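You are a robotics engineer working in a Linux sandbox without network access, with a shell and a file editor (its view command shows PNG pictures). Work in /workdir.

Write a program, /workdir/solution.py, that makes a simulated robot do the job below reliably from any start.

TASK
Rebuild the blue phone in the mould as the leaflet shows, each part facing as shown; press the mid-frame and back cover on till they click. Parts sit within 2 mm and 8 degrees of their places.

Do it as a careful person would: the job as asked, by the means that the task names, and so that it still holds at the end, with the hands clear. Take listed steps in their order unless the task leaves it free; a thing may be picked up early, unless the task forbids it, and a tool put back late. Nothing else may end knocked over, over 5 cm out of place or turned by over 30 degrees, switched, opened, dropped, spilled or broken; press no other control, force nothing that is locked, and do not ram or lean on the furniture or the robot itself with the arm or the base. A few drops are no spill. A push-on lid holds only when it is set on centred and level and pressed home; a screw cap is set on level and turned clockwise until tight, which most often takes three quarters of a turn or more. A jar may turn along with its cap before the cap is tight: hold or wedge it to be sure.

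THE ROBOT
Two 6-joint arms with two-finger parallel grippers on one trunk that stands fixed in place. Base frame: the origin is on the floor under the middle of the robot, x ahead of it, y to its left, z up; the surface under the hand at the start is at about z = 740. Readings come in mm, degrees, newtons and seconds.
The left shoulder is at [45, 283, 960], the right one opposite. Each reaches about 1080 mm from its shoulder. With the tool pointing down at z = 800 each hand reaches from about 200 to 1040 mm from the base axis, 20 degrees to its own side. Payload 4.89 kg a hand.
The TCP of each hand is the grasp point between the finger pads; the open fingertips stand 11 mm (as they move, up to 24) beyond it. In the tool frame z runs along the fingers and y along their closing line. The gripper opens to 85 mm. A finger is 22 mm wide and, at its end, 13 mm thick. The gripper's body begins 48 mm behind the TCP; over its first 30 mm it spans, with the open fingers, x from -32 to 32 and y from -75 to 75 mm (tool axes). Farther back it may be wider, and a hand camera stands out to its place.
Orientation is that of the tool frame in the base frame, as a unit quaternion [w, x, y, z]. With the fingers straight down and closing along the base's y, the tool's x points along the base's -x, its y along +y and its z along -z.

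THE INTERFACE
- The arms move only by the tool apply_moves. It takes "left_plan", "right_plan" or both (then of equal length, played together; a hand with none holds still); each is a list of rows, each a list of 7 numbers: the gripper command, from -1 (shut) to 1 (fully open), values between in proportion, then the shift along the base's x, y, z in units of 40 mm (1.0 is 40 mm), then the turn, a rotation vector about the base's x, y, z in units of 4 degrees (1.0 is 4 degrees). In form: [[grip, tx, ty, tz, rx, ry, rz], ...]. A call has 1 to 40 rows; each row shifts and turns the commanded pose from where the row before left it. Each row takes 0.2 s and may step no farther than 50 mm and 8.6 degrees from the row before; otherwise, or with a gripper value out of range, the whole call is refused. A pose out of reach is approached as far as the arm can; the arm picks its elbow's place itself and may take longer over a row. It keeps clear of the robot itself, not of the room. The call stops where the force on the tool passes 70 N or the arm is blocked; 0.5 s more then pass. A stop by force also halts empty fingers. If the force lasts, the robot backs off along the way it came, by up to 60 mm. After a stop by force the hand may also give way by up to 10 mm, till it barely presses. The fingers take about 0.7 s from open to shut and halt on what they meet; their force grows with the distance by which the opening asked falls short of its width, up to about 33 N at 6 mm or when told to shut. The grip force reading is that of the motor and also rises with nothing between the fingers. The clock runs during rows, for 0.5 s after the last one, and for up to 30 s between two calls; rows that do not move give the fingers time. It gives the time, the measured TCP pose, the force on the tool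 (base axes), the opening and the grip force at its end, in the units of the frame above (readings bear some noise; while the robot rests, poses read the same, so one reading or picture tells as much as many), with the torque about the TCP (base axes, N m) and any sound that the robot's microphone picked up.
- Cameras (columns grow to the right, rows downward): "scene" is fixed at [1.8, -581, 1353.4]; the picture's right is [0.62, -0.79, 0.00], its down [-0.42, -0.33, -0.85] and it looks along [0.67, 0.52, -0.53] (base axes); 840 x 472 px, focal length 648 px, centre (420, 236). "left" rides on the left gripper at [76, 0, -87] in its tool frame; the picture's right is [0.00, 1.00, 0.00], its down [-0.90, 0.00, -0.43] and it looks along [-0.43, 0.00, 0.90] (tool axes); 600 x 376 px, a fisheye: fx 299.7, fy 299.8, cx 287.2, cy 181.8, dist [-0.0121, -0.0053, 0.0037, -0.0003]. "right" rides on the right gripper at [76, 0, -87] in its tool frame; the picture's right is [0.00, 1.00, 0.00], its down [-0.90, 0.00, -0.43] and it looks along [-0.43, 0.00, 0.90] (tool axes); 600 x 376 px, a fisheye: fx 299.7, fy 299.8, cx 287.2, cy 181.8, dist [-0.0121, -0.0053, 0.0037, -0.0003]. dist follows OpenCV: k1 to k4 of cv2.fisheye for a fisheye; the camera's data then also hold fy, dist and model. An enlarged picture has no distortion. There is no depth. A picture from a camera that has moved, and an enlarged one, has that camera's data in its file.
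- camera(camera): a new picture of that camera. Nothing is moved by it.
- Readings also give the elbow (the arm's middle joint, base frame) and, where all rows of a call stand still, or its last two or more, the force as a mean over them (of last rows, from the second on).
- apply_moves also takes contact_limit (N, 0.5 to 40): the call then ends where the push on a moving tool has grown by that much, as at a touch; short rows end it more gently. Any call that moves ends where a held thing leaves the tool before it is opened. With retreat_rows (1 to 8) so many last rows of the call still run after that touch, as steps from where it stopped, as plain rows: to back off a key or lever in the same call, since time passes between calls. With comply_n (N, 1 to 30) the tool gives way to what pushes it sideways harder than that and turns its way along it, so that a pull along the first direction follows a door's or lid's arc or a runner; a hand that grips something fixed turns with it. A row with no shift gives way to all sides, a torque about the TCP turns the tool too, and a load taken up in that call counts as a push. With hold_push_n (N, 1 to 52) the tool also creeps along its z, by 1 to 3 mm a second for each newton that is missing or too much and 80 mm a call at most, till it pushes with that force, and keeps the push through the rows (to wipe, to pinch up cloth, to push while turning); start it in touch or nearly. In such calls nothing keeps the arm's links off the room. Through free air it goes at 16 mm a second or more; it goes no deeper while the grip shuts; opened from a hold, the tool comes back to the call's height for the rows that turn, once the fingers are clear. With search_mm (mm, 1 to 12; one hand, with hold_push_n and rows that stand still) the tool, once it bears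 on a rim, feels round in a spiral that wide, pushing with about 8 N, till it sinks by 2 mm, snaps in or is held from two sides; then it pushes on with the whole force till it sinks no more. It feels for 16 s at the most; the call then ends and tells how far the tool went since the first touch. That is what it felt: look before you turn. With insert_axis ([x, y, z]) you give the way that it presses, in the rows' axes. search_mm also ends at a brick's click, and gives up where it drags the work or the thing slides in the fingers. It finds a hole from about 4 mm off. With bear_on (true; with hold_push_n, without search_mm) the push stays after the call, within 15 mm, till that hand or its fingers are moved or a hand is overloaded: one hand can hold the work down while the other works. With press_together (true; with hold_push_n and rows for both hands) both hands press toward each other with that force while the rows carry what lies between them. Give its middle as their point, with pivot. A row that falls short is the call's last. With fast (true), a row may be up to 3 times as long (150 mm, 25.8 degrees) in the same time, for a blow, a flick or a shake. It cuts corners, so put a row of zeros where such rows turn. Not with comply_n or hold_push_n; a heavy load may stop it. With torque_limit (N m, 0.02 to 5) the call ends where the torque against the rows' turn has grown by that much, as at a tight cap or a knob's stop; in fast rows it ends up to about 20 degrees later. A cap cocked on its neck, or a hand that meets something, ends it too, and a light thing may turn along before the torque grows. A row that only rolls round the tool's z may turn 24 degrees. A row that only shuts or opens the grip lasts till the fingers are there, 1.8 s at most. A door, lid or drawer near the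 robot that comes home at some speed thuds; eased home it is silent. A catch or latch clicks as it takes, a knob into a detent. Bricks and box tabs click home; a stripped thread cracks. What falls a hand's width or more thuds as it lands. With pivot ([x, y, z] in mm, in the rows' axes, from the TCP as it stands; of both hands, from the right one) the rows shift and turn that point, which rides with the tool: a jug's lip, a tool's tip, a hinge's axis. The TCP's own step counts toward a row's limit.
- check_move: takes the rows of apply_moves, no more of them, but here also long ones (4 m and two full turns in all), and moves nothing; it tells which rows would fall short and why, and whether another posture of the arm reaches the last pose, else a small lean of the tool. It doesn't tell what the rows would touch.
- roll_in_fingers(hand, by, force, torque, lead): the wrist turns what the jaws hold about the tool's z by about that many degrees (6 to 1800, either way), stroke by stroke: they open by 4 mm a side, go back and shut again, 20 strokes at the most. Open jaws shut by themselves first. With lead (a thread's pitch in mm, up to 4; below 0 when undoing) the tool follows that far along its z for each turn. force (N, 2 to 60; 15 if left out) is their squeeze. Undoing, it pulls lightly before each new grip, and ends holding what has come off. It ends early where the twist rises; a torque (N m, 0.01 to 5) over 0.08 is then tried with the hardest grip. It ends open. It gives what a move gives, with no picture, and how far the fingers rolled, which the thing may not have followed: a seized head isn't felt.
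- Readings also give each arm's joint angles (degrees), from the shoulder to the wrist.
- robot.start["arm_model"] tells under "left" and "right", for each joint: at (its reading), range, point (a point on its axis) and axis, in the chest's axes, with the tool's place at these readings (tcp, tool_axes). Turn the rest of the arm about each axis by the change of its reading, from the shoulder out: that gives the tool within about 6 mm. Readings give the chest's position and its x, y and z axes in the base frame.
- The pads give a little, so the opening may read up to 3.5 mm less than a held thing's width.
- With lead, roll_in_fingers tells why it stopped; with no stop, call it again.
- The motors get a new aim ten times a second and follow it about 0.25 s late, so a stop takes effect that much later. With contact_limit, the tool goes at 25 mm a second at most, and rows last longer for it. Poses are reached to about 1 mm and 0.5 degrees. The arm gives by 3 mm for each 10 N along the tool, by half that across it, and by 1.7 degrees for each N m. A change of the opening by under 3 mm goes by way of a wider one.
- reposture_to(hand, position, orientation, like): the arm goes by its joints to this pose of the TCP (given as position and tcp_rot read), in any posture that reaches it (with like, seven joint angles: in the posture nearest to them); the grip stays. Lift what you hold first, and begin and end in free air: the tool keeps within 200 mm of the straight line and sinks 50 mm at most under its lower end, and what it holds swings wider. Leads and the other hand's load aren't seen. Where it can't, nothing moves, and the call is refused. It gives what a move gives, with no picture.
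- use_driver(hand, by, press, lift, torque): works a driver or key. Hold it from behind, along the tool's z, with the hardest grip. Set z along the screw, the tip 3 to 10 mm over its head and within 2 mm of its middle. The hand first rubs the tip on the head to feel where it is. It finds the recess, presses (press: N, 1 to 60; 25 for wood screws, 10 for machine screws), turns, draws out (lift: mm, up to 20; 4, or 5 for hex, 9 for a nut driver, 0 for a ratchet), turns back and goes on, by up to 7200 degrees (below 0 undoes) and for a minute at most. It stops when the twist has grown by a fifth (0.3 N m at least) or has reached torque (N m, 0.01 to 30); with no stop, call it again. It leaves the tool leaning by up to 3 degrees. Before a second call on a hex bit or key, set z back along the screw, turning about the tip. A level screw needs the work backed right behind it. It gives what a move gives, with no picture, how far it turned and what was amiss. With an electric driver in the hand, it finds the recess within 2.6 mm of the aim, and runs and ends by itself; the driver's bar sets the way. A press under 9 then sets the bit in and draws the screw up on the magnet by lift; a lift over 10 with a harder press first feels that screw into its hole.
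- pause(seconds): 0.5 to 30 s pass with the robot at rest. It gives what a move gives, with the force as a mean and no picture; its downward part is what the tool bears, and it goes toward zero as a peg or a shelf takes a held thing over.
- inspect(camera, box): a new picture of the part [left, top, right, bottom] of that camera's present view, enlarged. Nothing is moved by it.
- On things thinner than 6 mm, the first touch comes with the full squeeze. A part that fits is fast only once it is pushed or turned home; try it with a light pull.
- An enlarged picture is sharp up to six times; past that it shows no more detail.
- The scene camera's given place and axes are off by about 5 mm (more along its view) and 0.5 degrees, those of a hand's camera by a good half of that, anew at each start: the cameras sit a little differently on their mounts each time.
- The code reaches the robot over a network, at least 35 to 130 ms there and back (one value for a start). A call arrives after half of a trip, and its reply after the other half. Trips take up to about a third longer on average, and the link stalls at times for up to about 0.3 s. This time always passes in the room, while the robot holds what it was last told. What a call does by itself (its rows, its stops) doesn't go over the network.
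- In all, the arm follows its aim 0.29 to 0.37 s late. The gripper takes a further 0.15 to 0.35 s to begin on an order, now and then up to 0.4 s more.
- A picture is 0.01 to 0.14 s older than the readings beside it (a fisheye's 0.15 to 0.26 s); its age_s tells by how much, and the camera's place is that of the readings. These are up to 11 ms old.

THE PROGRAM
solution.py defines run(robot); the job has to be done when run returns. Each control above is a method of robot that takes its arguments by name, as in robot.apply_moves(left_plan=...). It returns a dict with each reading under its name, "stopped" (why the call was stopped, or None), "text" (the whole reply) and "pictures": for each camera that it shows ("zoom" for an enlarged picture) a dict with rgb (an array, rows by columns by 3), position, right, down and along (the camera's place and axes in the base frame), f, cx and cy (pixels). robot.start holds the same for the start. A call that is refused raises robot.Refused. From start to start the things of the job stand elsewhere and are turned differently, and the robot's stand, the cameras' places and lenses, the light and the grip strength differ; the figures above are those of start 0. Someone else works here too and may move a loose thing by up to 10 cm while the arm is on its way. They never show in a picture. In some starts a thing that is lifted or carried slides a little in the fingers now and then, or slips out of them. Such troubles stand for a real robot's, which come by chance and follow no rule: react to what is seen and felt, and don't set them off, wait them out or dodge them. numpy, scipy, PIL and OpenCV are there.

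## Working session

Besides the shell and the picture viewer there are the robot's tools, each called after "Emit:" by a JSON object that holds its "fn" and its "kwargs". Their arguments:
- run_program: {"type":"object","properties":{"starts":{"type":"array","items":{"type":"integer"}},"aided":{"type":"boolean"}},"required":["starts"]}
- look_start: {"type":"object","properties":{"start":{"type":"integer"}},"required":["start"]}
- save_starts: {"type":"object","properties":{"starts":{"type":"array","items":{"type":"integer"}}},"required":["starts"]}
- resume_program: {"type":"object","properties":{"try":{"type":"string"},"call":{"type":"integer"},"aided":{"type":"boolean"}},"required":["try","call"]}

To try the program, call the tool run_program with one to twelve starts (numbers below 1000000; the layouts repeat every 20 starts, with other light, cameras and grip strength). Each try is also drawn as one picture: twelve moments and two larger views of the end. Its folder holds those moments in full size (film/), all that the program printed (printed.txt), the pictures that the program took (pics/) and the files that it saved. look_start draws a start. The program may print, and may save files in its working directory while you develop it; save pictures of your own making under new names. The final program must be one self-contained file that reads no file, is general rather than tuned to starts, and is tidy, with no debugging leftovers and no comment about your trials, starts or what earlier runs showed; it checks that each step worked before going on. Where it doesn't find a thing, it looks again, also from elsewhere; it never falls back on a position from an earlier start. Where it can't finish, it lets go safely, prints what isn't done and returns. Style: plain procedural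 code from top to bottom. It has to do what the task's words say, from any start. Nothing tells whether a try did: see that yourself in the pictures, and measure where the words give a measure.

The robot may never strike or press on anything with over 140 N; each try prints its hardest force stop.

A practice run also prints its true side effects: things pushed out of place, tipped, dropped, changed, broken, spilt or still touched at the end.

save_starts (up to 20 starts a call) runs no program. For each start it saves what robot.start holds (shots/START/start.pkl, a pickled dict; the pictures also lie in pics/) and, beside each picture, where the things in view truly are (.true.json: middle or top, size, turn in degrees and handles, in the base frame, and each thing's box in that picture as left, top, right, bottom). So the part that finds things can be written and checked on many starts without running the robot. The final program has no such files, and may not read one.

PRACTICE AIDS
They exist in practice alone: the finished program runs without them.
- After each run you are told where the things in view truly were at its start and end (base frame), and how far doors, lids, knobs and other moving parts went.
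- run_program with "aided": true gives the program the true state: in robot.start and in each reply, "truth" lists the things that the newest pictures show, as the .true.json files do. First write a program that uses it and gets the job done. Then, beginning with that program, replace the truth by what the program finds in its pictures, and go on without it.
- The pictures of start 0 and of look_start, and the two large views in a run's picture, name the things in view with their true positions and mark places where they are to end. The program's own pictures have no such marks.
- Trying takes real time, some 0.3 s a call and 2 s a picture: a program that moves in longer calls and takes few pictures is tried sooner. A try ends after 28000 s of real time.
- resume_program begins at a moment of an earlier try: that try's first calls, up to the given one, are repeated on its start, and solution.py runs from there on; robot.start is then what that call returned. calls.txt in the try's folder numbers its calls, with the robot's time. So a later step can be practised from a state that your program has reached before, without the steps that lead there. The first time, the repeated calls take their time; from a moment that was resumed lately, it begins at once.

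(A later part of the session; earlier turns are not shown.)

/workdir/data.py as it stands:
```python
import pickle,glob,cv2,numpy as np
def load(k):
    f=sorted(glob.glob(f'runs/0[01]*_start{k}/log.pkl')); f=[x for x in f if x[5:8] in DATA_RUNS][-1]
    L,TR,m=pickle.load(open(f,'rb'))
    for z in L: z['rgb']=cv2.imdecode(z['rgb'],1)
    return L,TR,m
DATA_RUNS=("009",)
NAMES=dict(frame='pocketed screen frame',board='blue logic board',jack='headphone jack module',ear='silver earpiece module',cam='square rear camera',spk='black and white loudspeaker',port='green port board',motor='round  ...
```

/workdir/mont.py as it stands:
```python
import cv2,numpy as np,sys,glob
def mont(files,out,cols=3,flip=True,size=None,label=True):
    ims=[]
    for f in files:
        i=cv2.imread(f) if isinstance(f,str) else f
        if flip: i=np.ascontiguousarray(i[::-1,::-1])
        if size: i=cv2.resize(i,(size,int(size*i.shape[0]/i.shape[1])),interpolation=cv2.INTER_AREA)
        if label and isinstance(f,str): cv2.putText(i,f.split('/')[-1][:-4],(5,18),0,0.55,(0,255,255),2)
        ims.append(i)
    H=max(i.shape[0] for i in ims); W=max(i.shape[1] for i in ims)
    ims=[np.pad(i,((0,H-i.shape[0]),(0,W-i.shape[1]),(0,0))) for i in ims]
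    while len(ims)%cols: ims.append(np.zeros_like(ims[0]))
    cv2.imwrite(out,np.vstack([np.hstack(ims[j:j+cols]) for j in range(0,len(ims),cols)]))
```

Emit:
{"fn": "run_program", "kwargs": {"starts": [48,33,51,52,53,54,55,56,57,58,59,60], "aided": true}}

```text
start 48: the program ran to its end; ended at 1081 s after 478 calls; force stops 0; side effects: none; picture: runs/035_start48/film.png
truly, at the start (base frame, mm): pocketed screen frame middle [390.0, -51.0, 748.0], turned 135.0 degrees; blue logic board middle [485.0, 113.0, 742.0], turned -2.0 degrees; headphone jack module middle [667.0, -113.0, 742.0], turned -15.0 degrees; silver earpiece module middle [389.0, 55.0, 742.0], turned 147.0 degrees; square rear camera middle [526.0, -122.0, 746.0], turned -25.0 degrees; black and white loudspeaker middle [686.0, -158.0, 742.0], turned 37.0 degrees; green port board middle [484.0, -182.0, 749.0], turned 36.0 degrees; round vibration motor middle [522.0, 215.0, 745.0], turned -42.0 degrees; yellow-banded battery middle [603.0, 107.0, 744.0], turned 175.0 degrees; small mid-frame middle [400.0, 355.0, 745.0], turned -4.0 degrees; blue back cover middle [545.0, 361.0, 744.0], turned 96.0 degrees; leaflet middle [769.0, 126.0, 873.0], turned -90.0 degrees; label feeder middle [411.0, -390.0, 777.0], turned -90.0 degrees; orange narrow plug middle [427.0, 468.0, 743.0], turned -90.0 degrees; label middle [371.0, -390.0, 815.0], turned -90.0 degrees; orange wide plug middle [427.0, 532.0, 744.0], turned -90.0 degrees
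truly, at the end (base frame, mm): pocketed screen frame middle [490.0, 50.0, 759.0], turned -90.0 degrees; blue logic board middle [518.0, 50.0, 761.0], turned -90.0 degrees; headphone jack module middle [539.0, 70.0, 761.0], turned -90.0 degrees; silver earpiece module middle [542.0, 50.0, 761.0], turned 90.0 degrees; square rear camera middle [540.0, 31.0, 762.0], turned -90.0 degrees; black and white loudspeaker middle [443.0, 67.0, 761.0], turned 90.0 degrees; green port board middle [443.0, 47.0, 761.0], turned -90.0 degrees; round vibration motor middle [440.0, 30.0, 761.0], turned -12.0 degrees; yellow-banded battery middle [478.0, 50.0, 761.0], turned -90.0 degrees; small mid-frame middle [490.0, 50.0, 762.0], turned -90.0 degrees; blue back cover middle [490.0, 50.0, 763.0], turned -90.0 degrees; mailer left back ear middle [429.0, -590.0, 741.0], turned to 0.0 degrees (shut 90.0, open 0.0); white narrow plug middle [427.0, 598.0, 743.0], turned -90.0 degrees; mailer left lid wing middle [515.0, -602.0, 741.0], turned to 0.0 degrees (shut 90.0, open 0.0); orange wide plug middle [427.0, 532.0, 744.0], turned -90.0 degrees; label middle [371.0, -390.0, 815.0], turned -90.0 degrees
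truly, parts that move: mailer left back ear turns from 90 (shut) to 0 (open) degrees: 0 at the start, 0 to 0 on the way, 0 at the end; mailer left lid wing turns from 90 (shut) to 0 (open) degrees: 0 at the start, 0 to 0 on the way, 0 at the end; mailer left outer wall turns from 90 (shut) to 0 (open) degrees: -0 at the start, -0 to -0 on the way, -0 at the end; mailer back wall turns from 90 (shut) to 0 (open) degrees: -0 at the start, -0 to -0 on the way, -0 at the end; mailer left inner wall turns from 90 (shut) to 0 (open) degrees: 0 at the start, 0 to 0 on the way, 0 at the end
The phone is rebuilt.
calls 478 views 183 cpu 288 MB 283

start 33: the program ran to its end; ended at 943 s after 401 calls; force stops 0; side effects: none; picture: runs/035_start33/film.png
truly, at the start (base frame, mm): pocketed screen frame middle [369.0, -158.0, 745.0], turned -6.0 degrees; blue logic board middle [391.0, 56.0, 751.0], turned -129.0 degrees; headphone jack module middle [440.0, -241.0, 745.0], turned 5.0 degrees; silver earpiece module middle [444.0, 17.0, 742.0], turned 48.0 degrees; square rear camera middle [466.0, -82.0, 752.0], turned -133.0 degrees; black and white loudspeaker middle [532.0, -259.0, 745.0], turned -94.0 degrees; green port board middle [358.0, -339.0, 742.0], turned -99.0 degrees; round vibration motor middle [568.0, -315.0, 745.0], turned 0.0 degrees; yellow-banded battery middle [345.0, 167.0, 748.0], turned -132.0 degrees; small mid-frame middle [454.0, 236.0, 749.0], turned -174.0 degrees; blue back cover middle [578.0, 188.0, 750.0], turned -94.0 degrees; leaflet middle [775.0, -59.0, 873.0], turned -88.0 degrees; orange narrow plug middle [427.0, 368.0, 743.0], turned -90.0 degrees; label feeder middle [411.0, -490.0, 777.0], turned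 -90.0 degrees; label middle [371.0, -490.0, 815.0], turned -90.0 degrees; orange wide plug middle [427.0, 432.0, 744.0], turned -90.0 degrees
truly, at the end (base frame, mm): pocketed screen frame middle [490.0, -50.0, 759.0], turned -90.0 degrees; blue logic board middle [518.0, -50.0, 761.0], turned -90.0 degrees; headphone jack module middle [539.0, -30.0, 761.0], turned -90.0 degrees; silver earpiece module middle [542.0, -50.0, 761.0], turned -90.0 degrees; square rear camera middle [540.0, -69.0, 762.0], turned -90.0 degrees; black and white loudspeaker middle [442.0, -33.0, 761.0], turned -91.0 degrees; green port board middle [443.0, -53.0, 761.0], turned -90.0 degrees; round vibration motor middle [439.0, -70.0, 761.0], turned 44.0 degrees; yellow-banded battery middle [477.0, -50.0, 761.0], turned -90.0 degrees; small mid-frame middle [490.0, -50.0, 762.0], turned -90.0 degrees; blue back cover middle [490.0, -50.0, 763.0], turned -90.0 degrees; label middle [371.0, -490.0, 815.0], turned -90.0 degrees; label feeder middle [411.0, -490.0, 777.0], turned -90.0 degrees; white narrow plug middle [427.0, 498.0, 743.0], turned -90.0 degrees; mailer left back ear middle [429.0, -690.0, 741.0], turned to 0.0 degrees (shut 90.0, open 0.0); mailer left inner wall middle [345.0, -618.0, 741.0], turned to 0.0 degrees (shut 90.0, open 0.0)
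truly, parts that move: mailer left back ear turns from 90 (shut) to 0 (open) degrees: 0 at the start, 0 to 0 on the way, 0 at the end; mailer left inner wall turns from 90 (shut) to 0 (open) degrees: 0 at the start, 0 to 0 on the way, 0 at the end; mailer left wall top turns from 90 (shut) to 0 (open) degrees: 0 at the start, 0 to 0 on the way, 0 at the end
The phone is rebuilt.
calls 401 views 146 cpu 301 MB 279

start 51: the program ran to its end; ended at 768 s after 357 calls; force stops 0; side effects: none; picture: runs/035_start51/film.png
truly, at the start (base frame, mm): pocketed screen frame middle [672.0, -68.0, 743.0], turned 174.0 degrees; blue logic board middle [397.0, -157.0, 742.0], turned 130.0 degrees; headphone jack module middle [524.0, -190.0, 745.0], turned -38.0 degrees; silver earpiece module middle [465.0, -335.0, 742.0], turned 166.0 degrees; square rear camera middle [680.0, -160.0, 743.0], turned -91.0 degrees; black and white loudspeaker middle [426.0, -10.0, 742.0], turned -106.0 degrees; green port board middle [461.0, 71.0, 745.0], turned -82.0 degrees; round vibration motor middle [410.0, -253.0, 742.0], turned 65.0 degrees; yellow-banded battery middle [685.0, 217.0, 744.0], turned 158.0 degrees; small mid-frame middle [453.0, 224.0, 745.0], turned -90.0 degrees; blue back cover middle [579.0, 64.0, 748.0], turned -175.0 degrees; orange narrow plug middle [477.0, 368.0, 743.0], turned -90.0 degrees; label middle [421.0, -490.0, 815.0], turned -90.0 degrees; orange wide plug middle [477.0, 432.0, 744.0], turned -90.0 degrees; orange test lead middle [371.0, 400.0, 742.0]; label feeder middle [461.0, -490.0, 777.0], turned -90.0 degrees
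truly, at the end (base frame, mm): pocketed screen frame middle [540.0, -50.0, 759.0], turned -90.0 degrees; blue logic board middle [568.0, -50.0, 761.0], turned -90.0 degrees; headphone jack module middle [590.0, -29.0, 761.0], turned -90.0 degrees; silver earpiece module middle [591.0, -50.0, 761.0], turned -90.0 degrees; square rear camera middle [590.0, -69.0, 762.0], turned -90.0 degrees; black and white loudspeaker middle [493.0, -33.0, 761.0], turned -90.0 degrees; green port board middle [493.0, -53.0, 761.0], turned -91.0 degrees; round vibration motor middle [490.0, -70.0, 761.0], turned 93.0 degrees; yellow-banded battery middle [528.0, -50.0, 761.0], turned -90.0 degrees; small mid-frame middle [540.0, -50.0, 762.0], turned -90.0 degrees; blue back cover middle [540.0, -50.0, 763.0], turned -90.0 degrees; label middle [421.0, -490.0, 815.0], turned -90.0 degrees; label feeder middle [461.0, -490.0, 777.0], turned -90.0 degrees; mailer left inner wall middle [395.0, -618.0, 741.0], turned to 0.0 degrees (shut 90.0, open 0.0); mailer left wall top middle [395.0, -650.0, 741.0], turned to 0.0 degrees (shut 90.0, open 0.0); mailer left back ear middle [479.0, -690.0, 741.0], turned to 0.0 degrees (shut 90.0, open 0.0)
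truly, parts that move: mailer left inner wall turns from 90 (shut) to 0 (open) degrees: 0 at the start, 0 to 0 on the way, 0 at the end; mailer left wall top turns from 90 (shut) to 0 (open) degrees: 0 at the start, 0 to 0 on the way, 0 at the end; mailer left back ear turns from 90 (shut) to 0 (open) degrees: 0 at the start, 0 to 0 on the way, 0 at the end
The phone is rebuilt.
calls 357 views 139 cpu 198 MB 250

start 52: the program ran to its end; ended at 1076 s after 484 calls; force stops 0; side effects: none; picture: runs/035_start52/film.png
truly, at the start (base frame, mm): pocketed screen frame middle [391.0, 35.0, 749.0], turned 173.0 degrees; blue logic board middle [368.0, -172.0, 744.0], turned 146.0 degrees; headphone jack module middle [509.0, -291.0, 742.0], turned -126.0 degrees; silver earpiece module middle [513.0, -44.0, 751.0], turned 167.0 degrees; square rear camera middle [350.0, -114.0, 743.0], turned -20.0 degrees; black and white loudspeaker middle [487.0, -96.0, 745.0], turned -20.0 degrees; green port board middle [490.0, 34.0, 751.0], turned -2.0 degrees; round vibration motor middle [427.0, -286.0, 742.0], turned 113.0 degrees; yellow-banded battery middle [641.0, -9.0, 742.0], turned 54.0 degrees; small mid-frame middle [555.0, 132.0, 754.0], turned 113.0 degrees; blue back cover middle [623.0, 284.0, 746.0], turned 12.0 degrees; label feeder middle [411.0, -440.0, 777.0], turned -90.0 degrees; label middle [371.0, -440.0, 815.0], turned -90.0 degrees; orange narrow plug middle [427.0, 418.0, 743.0], turned -90.0 degrees; orange wide plug middle [427.0, 482.0, 744.0], turned -90.0 degrees; leaflet middle [792.0, -21.0, 873.0], turned -89.0 degrees
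truly, at the end (base frame, mm): pocketed screen frame middle [490.0, 0.0, 759.0], turned -90.0 degrees; blue logic board middle [518.0, 1.0, 761.0], turned -90.0 degrees; headphone jack module middle [539.0, 21.0, 761.0], turned -91.0 degrees; silver earpiece module middle [542.0, 0.0, 761.0], turned -90.0 degrees; square rear camera middle [540.0, -19.0, 762.0], turned -90.0 degrees; black and white loudspeaker middle [442.0, 17.0, 761.0], turned -90.0 degrees; green port board middle [443.0, -2.0, 761.0], turned -89.0 degrees; round vibration motor middle [440.0, -20.0, 761.0], turned 140.0 degrees; yellow-banded battery middle [478.0, 0.0, 761.0], turned -90.0 degrees; small mid-frame middle [490.0, 0.0, 762.0], turned -90.0 degrees; blue back cover middle [490.0, 0.0, 763.0], turned -90.0 degrees; label middle [371.0, -440.0, 815.0], turned -90.0 degrees; mailer left back ear middle [429.0, -640.0, 741.0], turned to 0.0 degrees (shut 90.0, open 0.0); white narrow plug middle [427.0, 548.0, 743.0], turned -90.0 degrees; label feeder middle [411.0, -440.0, 777.0], turned -90.0 degrees; mailer left lid wing middle [516.0, -652.0, 741.0], turned to 0.0 degrees (shut 90.0, open 0.0)
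truly, parts that move: mailer left back ear turns from 90 (shut) to 0 (open) degrees: 0 at the start, 0 to 0 on the way, 0 at the end; mailer left lid wing turns from 90 (shut) to 0 (open) degrees: 0 at the start, 0 to 0 on the way, 0 at the end; mailer left wall top turns from 90 (shut) to 0 (open) degrees: 0 at the start, 0 to 0 on the way, 0 at the end; mailer left inner wall turns from 90 (shut) to 0 (open) degrees: 0 at the start, 0 to 0 on the way, 0 at the end
The phone is rebuilt.
calls 484 views 177 cpu 264 MB 286

start 53: the program ran to its end; ended at 1158 s after 511 calls; force stops 0; side effects: none; picture: runs/035_start53/film.png
truly, at the start (base frame, mm): pocketed screen frame middle [369.0, -158.0, 745.0], turned -6.0 degrees; blue logic board middle [391.0, 56.0, 751.0], turned -129.0 degrees; headphone jack module middle [440.0, -242.0, 745.0], turned 5.0 degrees; silver earpiece module middle [444.0, 17.0, 742.0], turned 48.0 degrees; square rear camera middle [466.0, -82.0, 752.0], turned -133.0 degrees; black and white loudspeaker middle [532.0, -259.0, 745.0], turned -94.0 degrees; green port board middle [358.0, -340.0, 742.0], turned -99.0 degrees; round vibration motor middle [567.0, -316.0, 745.0], turned 0.0 degrees; yellow-banded battery middle [345.0, 167.0, 748.0], turned -132.0 degrees; small mid-frame middle [454.0, 236.0, 749.0], turned -174.0 degrees; blue back cover middle [578.0, 188.0, 750.0], turned -94.0 degrees; leaflet middle [775.0, -59.0, 873.0], turned -88.0 degrees; label middle [371.0, -490.0, 815.0], turned -90.0 degrees; label feeder middle [411.0, -490.0, 777.0], turned -90.0 degrees; orange narrow plug middle [427.0, 368.0, 743.0], turned -90.0 degrees
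truly, at the end (base frame, mm): pocketed screen frame middle [490.0, -50.0, 759.0], turned -90.0 degrees; blue logic board middle [518.0, -51.0, 761.0], turned -90.0 degrees; headphone jack module middle [539.0, -30.0, 761.0], turned -90.0 degrees; silver earpiece module middle [542.0, -50.0, 761.0], turned -89.0 degrees; square rear camera middle [540.0, -69.0, 762.0], turned -90.0 degrees; black and white loudspeaker middle [443.0, -33.0, 761.0], turned -90.0 degrees; green port board middle [443.0, -53.0, 761.0], turned -90.0 degrees; round vibration motor middle [439.0, -70.0, 761.0], turned -135.0 degrees; yellow-banded battery middle [478.0, -51.0, 761.0], turned -90.0 degrees; small mid-frame middle [490.0, -50.0, 762.0], turned -90.0 degrees; blue back cover middle [490.0, -50.0, 763.0], turned -90.0 degrees; label middle [371.0, -490.0, 815.0], turned -90.0 degrees; label feeder middle [411.0, -490.0, 777.0], turned -90.0 degrees; white narrow plug middle [427.0, 498.0, 743.0], turned -90.0 degrees; mailer left back ear middle [429.0, -690.0, 741.0], turned to 0.0 degrees (shut 90.0, open 0.0); mailer left inner wall middle [345.0, -618.0, 741.0], turned to 0.0 degrees (shut 90.0, open 0.0)
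truly, parts that move: mailer left back ear turns from 90 (shut) to 0 (open) degrees: 0 at the start, 0 to 0 on the way, 0 at the end; mailer left inner wall turns from 90 (shut) to 0 (open) degrees: 0 at the start, 0 to 0 on the way, 0 at the end; mailer left wall top turns from 90 (shut) to 0 (open) degrees: 0 at the start, 0 to 0 on the way, 0 at the end; mailer left lid wing turns from 90 (shut) to 0 (open) degrees: 0 at the start, 0 to 0 on the way, 0 at the end
The phone is rebuilt.
calls 511 views 195 cpu 340 MB 281

start 54: the program ran to its end; ended at 923 s after 427 calls; force stops 0; side effects: none; picture: runs/035_start54/film.png
truly, at the start (base frame, mm): pocketed screen frame middle [374.0, 16.0, 749.0], turned -46.0 degrees; blue logic board middle [423.0, -333.0, 742.0], turned 25.0 degrees; headphone jack module middle [598.0, -288.0, 745.0], turned -39.0 degrees; silver earpiece module middle [558.0, -106.0, 742.0], turned 173.0 degrees; square rear camera middle [472.0, -202.0, 746.0], turned -8.0 degrees; black and white loudspeaker middle [626.0, -57.0, 742.0], turned 179.0 degrees; green port board middle [358.0, -61.0, 742.0], turned -99.0 degrees; yellow-banded battery middle [510.0, -129.0, 748.0], turned -54.0 degrees; small mid-frame middle [418.0, 246.0, 745.0], turned -69.0 degrees; blue back cover middle [571.0, 99.0, 751.0], turned -80.0 degrees; leaflet middle [776.0, 0.0, 873.0], turned -91.0 degrees; label middle [371.0, -490.0, 815.0], turned -90.0 degrees; label feeder middle [411.0, -490.0, 777.0], turned -90.0 degrees; mailer left lid wing middle [515.0, -702.0, 741.0], turned to 0.0 degrees (shut 90.0, open 0.0); mailer left back ear middle [429.0, -690.0, 741.0], turned to 0.0 degrees (shut 90.0, open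 0.0); mailer left inner wall middle [345.0, -618.0, 741.0], turned to 0.0 degrees (shut 90.0, open 0.0)
truly, at the end (base frame, mm): pocketed screen frame middle [490.0, -50.0, 759.0], turned -90.0 degrees; blue logic board middle [518.0, -50.0, 761.0], turned -91.0 degrees; headphone jack module middle [540.0, -30.0, 761.0], turned -92.0 degrees; silver earpiece module middle [542.0, -50.0, 761.0], turned 90.0 degrees; square rear camera middle [539.0, -69.0, 762.0], turned -91.0 degrees; black and white loudspeaker middle [443.0, -32.0, 761.0], turned -90.0 degrees; green port board middle [442.0, -52.0, 761.0], turned -90.0 degrees; yellow-banded battery middle [477.0, -50.0, 761.0], turned -90.0 degrees; small mid-frame middle [490.0, -50.0, 762.0], turned -90.0 degrees; blue back cover middle [490.0, -50.0, 763.0], turned -90.0 degrees; label middle [371.0, -490.0, 815.0], turned -90.0 degrees; label feeder middle [411.0, -490.0, 777.0], turned -90.0 degrees; mailer left back ear middle [429.0, -690.0, 741.0], turned to 0.0 degrees (shut 90.0, open 0.0); mailer left inner wall middle [345.0, -618.0, 741.0], turned to 0.0 degrees (shut 90.0, open 0.0); white narrow plug middle [427.0, 498.0, 743.0], turned -90.0 degrees; mailer left wall top middle [345.0, -650.0, 741.0], turned to 0.0 degrees (shut 90.0, open 0.0)
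truly, parts that move: mailer left lid wing turns from 90 (shut) to 0 (open) degrees: 0 at the start, 0 to 0 on the way, 0 at the end; mailer left back ear turns from 90 (shut) to 0 (open) degrees: 0 at the start, 0 to 0 on the way, 0 at the end; mailer left inner wall turns from 90 (shut) to 0 (open) degrees: 0 at the start, 0 to 0 on the way, 0 at the end; mailer left wall top turns from 90 (shut) to 0 (open) degrees: 0 at the start, 0 to 0 on the way, 0 at the end
The phone is rebuilt.
calls 427 views 164 cpu 246 MB 284

start 55: the program ran to its end; ended at 1102 s after 463 calls; force stops 0; side effects: none; picture: runs/035_start55/film.png
truly, at the start (base frame, mm): pocketed screen frame middle [515.0, 55.0, 754.0], turned 155.0 degrees; blue logic board middle [574.0, -342.0, 742.0], turned 147.0 degrees; headphone jack module middle [575.0, 172.0, 745.0], turned 99.0 degrees; silver earpiece module middle [649.0, -333.0, 742.0], turned 3.0 degrees; square rear camera middle [576.0, -148.0, 746.0], turned 68.0 degrees; black and white loudspeaker middle [526.0, -117.0, 742.0], turned -83.0 degrees; green port board middle [541.0, -259.0, 745.0], turned 35.0 degrees; round vibration motor middle [684.0, -236.0, 742.0], turned 85.0 degrees; yellow-banded battery middle [437.0, 202.0, 751.0], turned 111.0 degrees; small mid-frame middle [423.0, -128.0, 748.0], turned -57.0 degrees; blue back cover middle [656.0, 34.0, 752.0], turned 144.0 degrees; orange narrow plug middle [477.0, 368.0, 743.0], turned -90.0 degrees; wiring chart middle [824.0, 590.0, 873.0], turned -90.0 degrees; leaflet middle [842.0, -56.0, 873.0], turned -91.0 degrees; orange wide plug middle [477.0, 432.0, 744.0], turned -90.0 degrees; white narrow plug middle [477.0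, 498.0, 743.0], turned -90.0 degrees
truly, at the end (base frame, mm): pocketed screen frame middle [540.0, -50.0, 759.0], turned -90.0 degrees; blue logic board middle [568.0, -51.0, 761.0], turned -90.0 degrees; headphone jack module middle [589.0, -30.0, 761.0], turned -92.0 degrees; silver earpiece module middle [592.0, -51.0, 761.0], turned 89.0 degrees; square rear camera middle [590.0, -69.0, 762.0], turned -90.0 degrees; black and white loudspeaker middle [493.0, -33.0, 761.0], turned -91.0 degrees; green port board middle [493.0, -53.0, 761.0], turned -91.0 degrees; round vibration motor middle [489.0, -70.0, 761.0], turned 111.0 degrees; yellow-banded battery middle [528.0, -50.0, 761.0], turned -90.0 degrees; small mid-frame middle [540.0, -50.0, 762.0], turned -90.0 degrees; blue back cover middle [540.0, -50.0, 763.0], turned -90.0 degrees; label middle [421.0, -490.0, 815.0], turned -90.0 degrees; label feeder middle [461.0, -490.0, 777.0], turned -90.0 degrees; mailer left inner wall middle [395.0, -618.0, 741.0], turned to 0.0 degrees (shut 90.0, open 0.0); mailer left wall top middle [395.0, -650.0, 741.0], turned to 0.0 degrees (shut 90.0, open 0.0); white narrow plug middle [477.0, 498.0, 743.0], turned -90.0 degrees
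truly, parts that move: mailer left inner wall turns from 90 (shut) to 0 (open) degrees: 0 at the start, 0 to 0 on the way, 0 at the end; mailer left wall top turns from 90 (shut) to 0 (open) degrees: 0 at the start, 0 to 0 on the way, 0 at the end; mailer left back ear turns from 90 (shut) to 0 (open) degrees: 0 at the start, 0 to 0 on the way, 0 at the end
The phone is rebuilt.
calls 463 views 170 cpu 273 MB 284

start 56: the program ran to its end; ended at 1041 s after 450 calls; force stops 0; side effects: none; picture: runs/035_start56/film.png
truly, at the start (base frame, mm): pocketed screen frame middle [381.0, 26.0, 750.0], turned -34.0 degrees; blue logic board middle [581.0, -94.0, 748.0], turned -114.0 degrees; headphone jack module middle [529.0, -212.0, 745.0], turned 105.0 degrees; silver earpiece module middle [637.0, -165.0, 742.0], turned 0.0 degrees; square rear camera middle [562.0, -339.0, 743.0], turned 178.0 degrees; black and white loudspeaker middle [486.0, -4.0, 751.0], turned -141.0 degrees; green port board middle [629.0, 0.0, 742.0], turned 30.0 degrees; round vibration motor middle [637.0, -118.0, 742.0], turned 109.0 degrees; yellow-banded battery middle [567.0, 132.0, 750.0], turned 140.0 degrees; small mid-frame middle [450.0, 237.0, 745.0], turned 65.0 degrees; blue back cover middle [415.0, -159.0, 750.0], turned 29.0 degrees; label feeder middle [411.0, -490.0, 777.0], turned -90.0 degrees; label middle [371.0, -490.0, 815.0], turned -90.0 degrees; leaflet middle [768.0, -103.0, 873.0], turned -87.0 degrees; mailer left lid wing middle [516.0, -702.0, 741.0], turned to 0.0 degrees (shut 90.0, open 0.0); mailer left back ear middle [429.0, -690.0, 741.0], turned to 0.0 degrees (shut 90.0, open 0.0)
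truly, at the end (base frame, mm): pocketed screen frame middle [490.0, -50.0, 759.0], turned -90.0 degrees; blue logic board middle [518.0, -50.0, 761.0], turned -90.0 degrees; headphone jack module middle [540.0, -29.0, 761.0], turned -90.0 degrees; silver earpiece module middle [541.0, -50.0, 761.0], turned 89.0 degrees; square rear camera middle [540.0, -69.0, 762.0], turned -91.0 degrees; black and white loudspeaker middle [443.0, -32.0, 761.0], turned -91.0 degrees; green port board middle [442.0, -52.0, 761.0], turned -90.0 degrees; yellow-banded battery middle [477.0, -50.0, 761.0], turned -90.0 degrees; small mid-frame middle [490.0, -50.0, 762.0], turned -90.0 degrees; blue back cover middle [490.0, -50.0, 763.0], turned -90.0 degrees; label middle [371.0, -490.0, 815.0], turned -90.0 degrees; label feeder middle [411.0, -490.0, 777.0], turned -90.0 degrees; mailer left back ear middle [429.0, -690.0, 741.0], turned to 0.0 degrees (shut 90.0, open 0.0); white narrow plug middle [427.0, 498.0, 743.0], turned -90.0 degrees; mailer left inner wall middle [345.0, -618.0, 741.0], turned to 0.0 degrees (shut 90.0, open 0.0); mailer left wall top middle [345.0, -650.0, 741.0], turned to 0.0 degrees (shut 90.0, open 0.0)
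truly, parts that move: mailer left lid wing turns from 90 (shut) to 0 (open) degrees: 0 at the start, 0 to 0 on the way, 0 at the end; mailer left back ear turns from 90 (shut) to 0 (open) degrees: 0 at the start, 0 to 0 on the way, 0 at the end; mailer left inner wall turns from 90 (shut) to 0 (open) degrees: 0 at the start, 0 to 0 on the way, 0 at the end; mailer left wall top turns from 90 (shut) to 0 (open) degrees: 0 at the start, 0 to 0 on the way, 0 at the end
The phone is rebuilt.
calls 450 views 167 cpu 269 MB 282

start 57: the program ran to its end; ended at 1119 s after 505 calls; force stops 0; side effects: none; picture: runs/035_start57/film.png
truly, at the start (base frame, mm): pocketed screen frame middle [607.0, -108.0, 748.0], turned -34.0 degrees; blue logic board middle [610.0, -249.0, 744.0], turned 4.0 degrees; headphone jack module middle [640.0, -333.0, 742.0], turned 27.0 degrees; silver earpiece module middle [620.0, -33.0, 742.0], turned 110.0 degrees; square rear camera middle [430.0, -320.0, 746.0], turned 33.0 degrees; black and white loudspeaker middle [459.0, -134.0, 751.0], turned 60.0 degrees; green port board middle [346.0, -246.0, 742.0], turned 101.0 degrees; round vibration motor middle [439.0, -248.0, 745.0], turned 144.0 degrees; yellow-banded battery middle [377.0, -3.0, 752.0], turned -133.0 degrees; small mid-frame middle [491.0, 140.0, 750.0], turned 175.0 degrees; blue back cover middle [571.0, 22.0, 755.0], turned -90.0 degrees; label feeder middle [411.0, -540.0, 777.0], turned -90.0 degrees; label middle [371.0, -540.0, 815.0], turned -90.0 degrees; mailer left lid wing middle [516.0, -752.0, 741.0], turned to 0.0 degrees (shut 90.0, open 0.0); mailer left back ear middle [429.0, -740.0, 741.0], turned to 0.0 degrees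 (shut 90.0, open 0.0); leaflet middle [782.0, -79.0, 873.0], turned -90.0 degrees
truly, at the end (base frame, mm): pocketed screen frame middle [490.0, -100.0, 759.0], turned -90.0 degrees; blue logic board middle [517.0, -100.0, 761.0], turned -90.0 degrees; headphone jack module middle [539.0, -80.0, 761.0], turned -89.0 degrees; silver earpiece module middle [541.0, -100.0, 761.0], turned -90.0 degrees; square rear camera middle [539.0, -119.0, 762.0], turned -92.0 degrees; black and white loudspeaker middle [442.0, -83.0, 761.0], turned 91.0 degrees; green port board middle [442.0, -102.0, 761.0], turned -89.0 degrees; round vibration motor middle [439.0, -120.0, 761.0], turned -105.0 degrees; yellow-banded battery middle [477.0, -100.0, 761.0], turned -90.0 degrees; small mid-frame middle [490.0, -100.0, 762.0], turned -90.0 degrees; blue back cover middle [490.0, -100.0, 763.0], turned -90.0 degrees; label middle [371.0, -540.0, 815.0], turned -90.0 degrees; label feeder middle [411.0, -540.0, 777.0], turned -90.0 degrees; mailer left inner wall middle [345.0, -668.0, 741.0], turned to 0.0 degrees (shut 90.0, open 0.0); mailer left back ear middle [429.0, -740.0, 741.0], turned to 0.0 degrees (shut 90.0, open 0.0); mailer left wall top middle [345.0, -700.0, 741.0], turned to 0.0 degrees (shut 90.0, open 0.0)
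truly, parts that move: mailer left lid wing turns from 90 (shut) to 0 (open) degrees: 0 at the start, 0 to 0 on the way, 0 at the end; mailer left back ear turns from 90 (shut) to 0 (open) degrees: 0 at the start, 0 to 0 on the way, 0 at the end; mailer left inner wall turns from 90 (shut) to 0 (open) degrees: 0 at the start, 0 to 0 on the way, 0 at the end; mailer left wall top turns from 90 (shut) to 0 (open) degrees: 0 at the start, 0 to 0 on the way, 0 at the end
The phone is rebuilt.
calls 505 views 191 cpu 282 MB 286

start 58: the program ran to its end; ended at 924 s after 441 calls; force stops 0; side effects: none; picture: runs/035_start58/film.png
truly, at the start (base frame, mm): pocketed screen frame middle [370.0, 86.0, 751.0], turned -131.0 degrees; blue logic board middle [506.0, -141.0, 745.0], turned 123.0 degrees; headphone jack module middle [498.0, -295.0, 742.0], turned -144.0 degrees; silver earpiece module middle [474.0, 110.0, 745.0], turned 158.0 degrees; square rear camera middle [642.0, 39.0, 743.0], turned 11.0 degrees; black and white loudspeaker middle [370.0, -104.0, 742.0], turned -37.0 degrees; green port board middle [617.0, -110.0, 742.0], turned -158.0 degrees; round vibration motor middle [404.0, -134.0, 745.0], turned 53.0 degrees; yellow-banded battery middle [551.0, 315.0, 742.0], turned 63.0 degrees; small mid-frame middle [394.0, 305.0, 743.0], turned -95.0 degrees; blue back cover middle [582.0, 171.0, 752.0], turned 146.0 degrees; leaflet middle [786.0, -48.0, 873.0], turned -86.0 degrees; wiring chart middle [774.0, 640.0, 873.0], turned -90.0 degrees; orange narrow plug middle [427.0, 418.0, 743.0], turned -90.0 degrees; label feeder middle [411.0, -440.0, 777.0], turned -90.0 degrees; label middle [371.0, -440.0, 815.0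], turned -90.0 degrees
truly, at the end (base frame, mm): pocketed screen frame middle [490.0, 0.0, 759.0], turned -90.0 degrees; blue logic board middle [518.0, 1.0, 761.0], turned -90.0 degrees; silver earpiece module middle [542.0, 0.0, 761.0], turned -89.0 degrees; square rear camera middle [540.0, -18.0, 762.0], turned -90.0 degrees; black and white loudspeaker middle [443.0, 18.0, 761.0], turned -90.0 degrees; green port board middle [443.0, -2.0, 761.0], turned -90.0 degrees; round vibration motor middle [440.0, -19.0, 761.0], turned 60.0 degrees; yellow-banded battery middle [478.0, 0.0, 761.0], turned -90.0 degrees; small mid-frame middle [490.0, 0.0, 762.0], turned -90.0 degrees; blue back cover middle [490.0, 0.0, 763.0], turned -90.0 degrees; label middle [371.0, -440.0, 815.0], turned -90.0 degrees; white narrow plug middle [427.0, 548.0, 743.0], turned -90.0 degrees; mailer left back ear middle [429.0, -640.0, 741.0], turned to 0.0 degrees (shut 90.0, open 0.0); label feeder middle [411.0, -440.0, 777.0], turned -90.0 degrees; mailer left lid wing middle [515.0, -652.0, 741.0], turned to 0.0 degrees (shut 90.0, open 0.0); orange wide plug middle [427.0, 482.0, 744.0], turned -90.0 degrees
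truly, parts that move: mailer left back ear turns from 90 (shut) to 0 (open) degrees: 0 at the start, 0 to 0 on the way, 0 at the end; mailer left lid wing turns from 90 (shut) to 0 (open) degrees: 0 at the start, 0 to 0 on the way, 0 at the end; mailer left wall top turns from 90 (shut) to 0 (open) degrees: 0 at the start, 0 to 0 on the way, 0 at the end; mailer left inner wall turns from 90 (shut) to 0 (open) degrees: 0 at the start, 0 to 0 on the way, 0 at the end
The phone is rebuilt.
calls 441 views 174 cpu 249 MB 281

start 59: the program ran to its end; ended at 1249 s after 531 calls; force stops 0; side effects: none; picture: runs/035_start59/film.png
truly, at the start (base frame, mm): pocketed screen frame middle [608.0, -1.0, 743.0], turned 176.0 degrees; blue logic board middle [338.0, 30.0, 742.0], turned 95.0 degrees; headphone jack module middle [454.0, 103.0, 749.0], turned -90.0 degrees; silver earpiece module middle [421.0, -1.0, 751.0], turned 99.0 degrees; square rear camera middle [514.0, -176.0, 746.0], turned 78.0 degrees; black and white loudspeaker middle [591.0, -138.0, 745.0], turned 161.0 degrees; green port board middle [365.0, 7.0, 742.0], turned 176.0 degrees; round vibration motor middle [686.0, -250.0, 742.0], turned -125.0 degrees; yellow-banded battery middle [631.0, 171.0, 749.0], turned -179.0 degrees; small mid-frame middle [484.0, 236.0, 748.0], turned -8.0 degrees; blue back cover middle [399.0, -159.0, 747.0], turned -132.0 degrees; orange narrow plug middle [427.0, 418.0, 743.0], turned -90.0 degrees; label feeder middle [411.0, -440.0, 777.0], turned -90.0 degrees; label middle [371.0, -440.0, 815.0], turned -90.0 degrees; orange wide plug middle [427.0, 482.0, 744.0], turned -90.0 degrees; leaflet middle [786.0, 8.0, 873.0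], turned -91.0 degrees
truly, at the end (base frame, mm): pocketed screen frame middle [490.0, 0.0, 759.0], turned -90.0 degrees; blue logic board middle [518.0, 0.0, 761.0], turned -90.0 degrees; headphone jack module middle [539.0, 20.0, 761.0], turned -89.0 degrees; silver earpiece module middle [542.0, 0.0, 761.0], turned -89.0 degrees; square rear camera middle [540.0, -18.0, 762.0], turned -91.0 degrees; black and white loudspeaker middle [443.0, 17.0, 761.0], turned 90.0 degrees; green port board middle [443.0, -3.0, 761.0], turned -89.0 degrees; yellow-banded battery middle [478.0, 0.0, 761.0], turned -90.0 degrees; small mid-frame middle [490.0, 0.0, 762.0], turned -89.0 degrees; blue back cover middle [490.0, 0.0, 763.0], turned -89.0 degrees; label middle [371.0, -440.0, 815.0], turned -90.0 degrees; mailer left back ear middle [429.0, -640.0, 741.0], turned to 0.0 degrees (shut 90.0, open 0.0); white narrow plug middle [427.0, 548.0, 743.0], turned -90.0 degrees; label feeder middle [411.0, -440.0, 777.0], turned -90.0 degrees; mailer left lid wing middle [516.0, -652.0, 741.0], turned to 0.0 degrees (shut 90.0, open 0.0); mailer left wall top middle [345.0, -600.0, 741.0], turned to 0.0 degrees (shut 90.0, open 0.0)
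truly, parts that move: mailer left back ear turns from 90 (shut) to 0 (open) degrees: 0 at the start, 0 to 0 on the way, 0 at the end; mailer left lid wing turns from 90 (shut) to 0 (open) degrees: 0 at the start, 0 to 0 on the way, 0 at the end; mailer left wall top turns from 90 (shut) to 0 (open) degrees: 0 at the start, 0 to 0 on the way, 0 at the end
The phone is rebuilt.
calls 531 views 196 cpu 341 MB 281

start 60: the program ran to its end; ended at 875 s after 387 calls; force stops 0; side effects: none; picture: runs/035_start60/film.png
truly, at the start (base frame, mm): pocketed screen frame middle [700.0, 294.0, 745.0], turned 162.0 degrees; blue logic board middle [532.0, -53.0, 748.0], turned 0.0 degrees; headphone jack module middle [468.0, -280.0, 742.0], turned 58.0 degrees; silver earpiece module middle [591.0, 70.0, 742.0], turned 90.0 degrees; square rear camera middle [682.0, -152.0, 746.0], turned 133.0 degrees; black and white loudspeaker middle [445.0, -71.0, 742.0], turned 173.0 degrees; green port board middle [437.0, 14.0, 742.0], turned 116.0 degrees; round vibration motor middle [519.0, 56.0, 742.0], turned 88.0 degrees; yellow-banded battery middle [611.0, -63.0, 749.0], turned -117.0 degrees; small mid-frame middle [579.0, 273.0, 749.0], turned -157.0 degrees; blue back cover middle [698.0, 85.0, 750.0], turned -158.0 degrees; label middle [471.0, -440.0, 815.0], turned -90.0 degrees; label feeder middle [511.0, -440.0, 777.0], turned -90.0 degrees; orange narrow plug middle [527.0, 418.0, 743.0], turned -90.0 degrees; orange test lead middle [421.0, 450.0, 742.0]; orange wide plug middle [527.0, 482.0, 744.0], turned -90.0 degrees
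truly, at the end (base frame, mm): pocketed screen frame middle [590.0, 0.0, 759.0], turned -90.0 degrees; blue logic board middle [617.0, 0.0, 761.0], turned -90.0 degrees; headphone jack module middle [639.0, 20.0, 761.0], turned -90.0 degrees; silver earpiece module middle [641.0, 0.0, 761.0], turned -90.0 degrees; square rear camera middle [640.0, -18.0, 762.0], turned -89.0 degrees; black and white loudspeaker middle [542.0, 17.0, 761.0], turned -90.0 degrees; green port board middle [543.0, -2.0, 761.0], turned -90.0 degrees; round vibration motor middle [539.0, -19.0, 761.0], turned 16.0 degrees; yellow-banded battery middle [577.0, 0.0, 761.0], turned -90.0 degrees; small mid-frame middle [590.0, 0.0, 762.0], turned -90.0 degrees; blue back cover middle [590.0, 0.0, 763.0], turned -90.0 degrees; label middle [471.0, -440.0, 815.0], turned -90.0 degrees; mailer left wall top middle [445.0, -600.0, 741.0], turned to 0.0 degrees (shut 90.0, open 0.0); mailer left inner wall middle [445.0, -568.0, 741.0], turned to 0.0 degrees (shut 90.0, open 0.0); mailer left outer wall middle [445.0, -632.0, 741.0], turned to -0.0 degrees (shut 90.0, open 0.0); mailer left back ear middle [529.0, -640.0, 741.0], turned to 0.0 degrees (shut 90.0, open 0.0)
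truly, parts that move: mailer left wall top turns from 90 (shut) to 0 (open) degrees: 0 at the start, 0 to 0 on the way, 0 at the end; mailer left inner wall turns from 90 (shut) to 0 (open) degrees: 0 at the start, 0 to 0 on the way, 0 at the end; mailer left outer wall turns from 90 (shut) to 0 (open) degrees: -0 at the start, -0 to -0 on the way, -0 at the end; mailer left back ear turns from 90 (shut) to 0 (open) degrees: 0 at the start, 0 to 0 on the way, 0 at the end
The phone is rebuilt.
calls 387 views 146 cpu 228 MB 291
```

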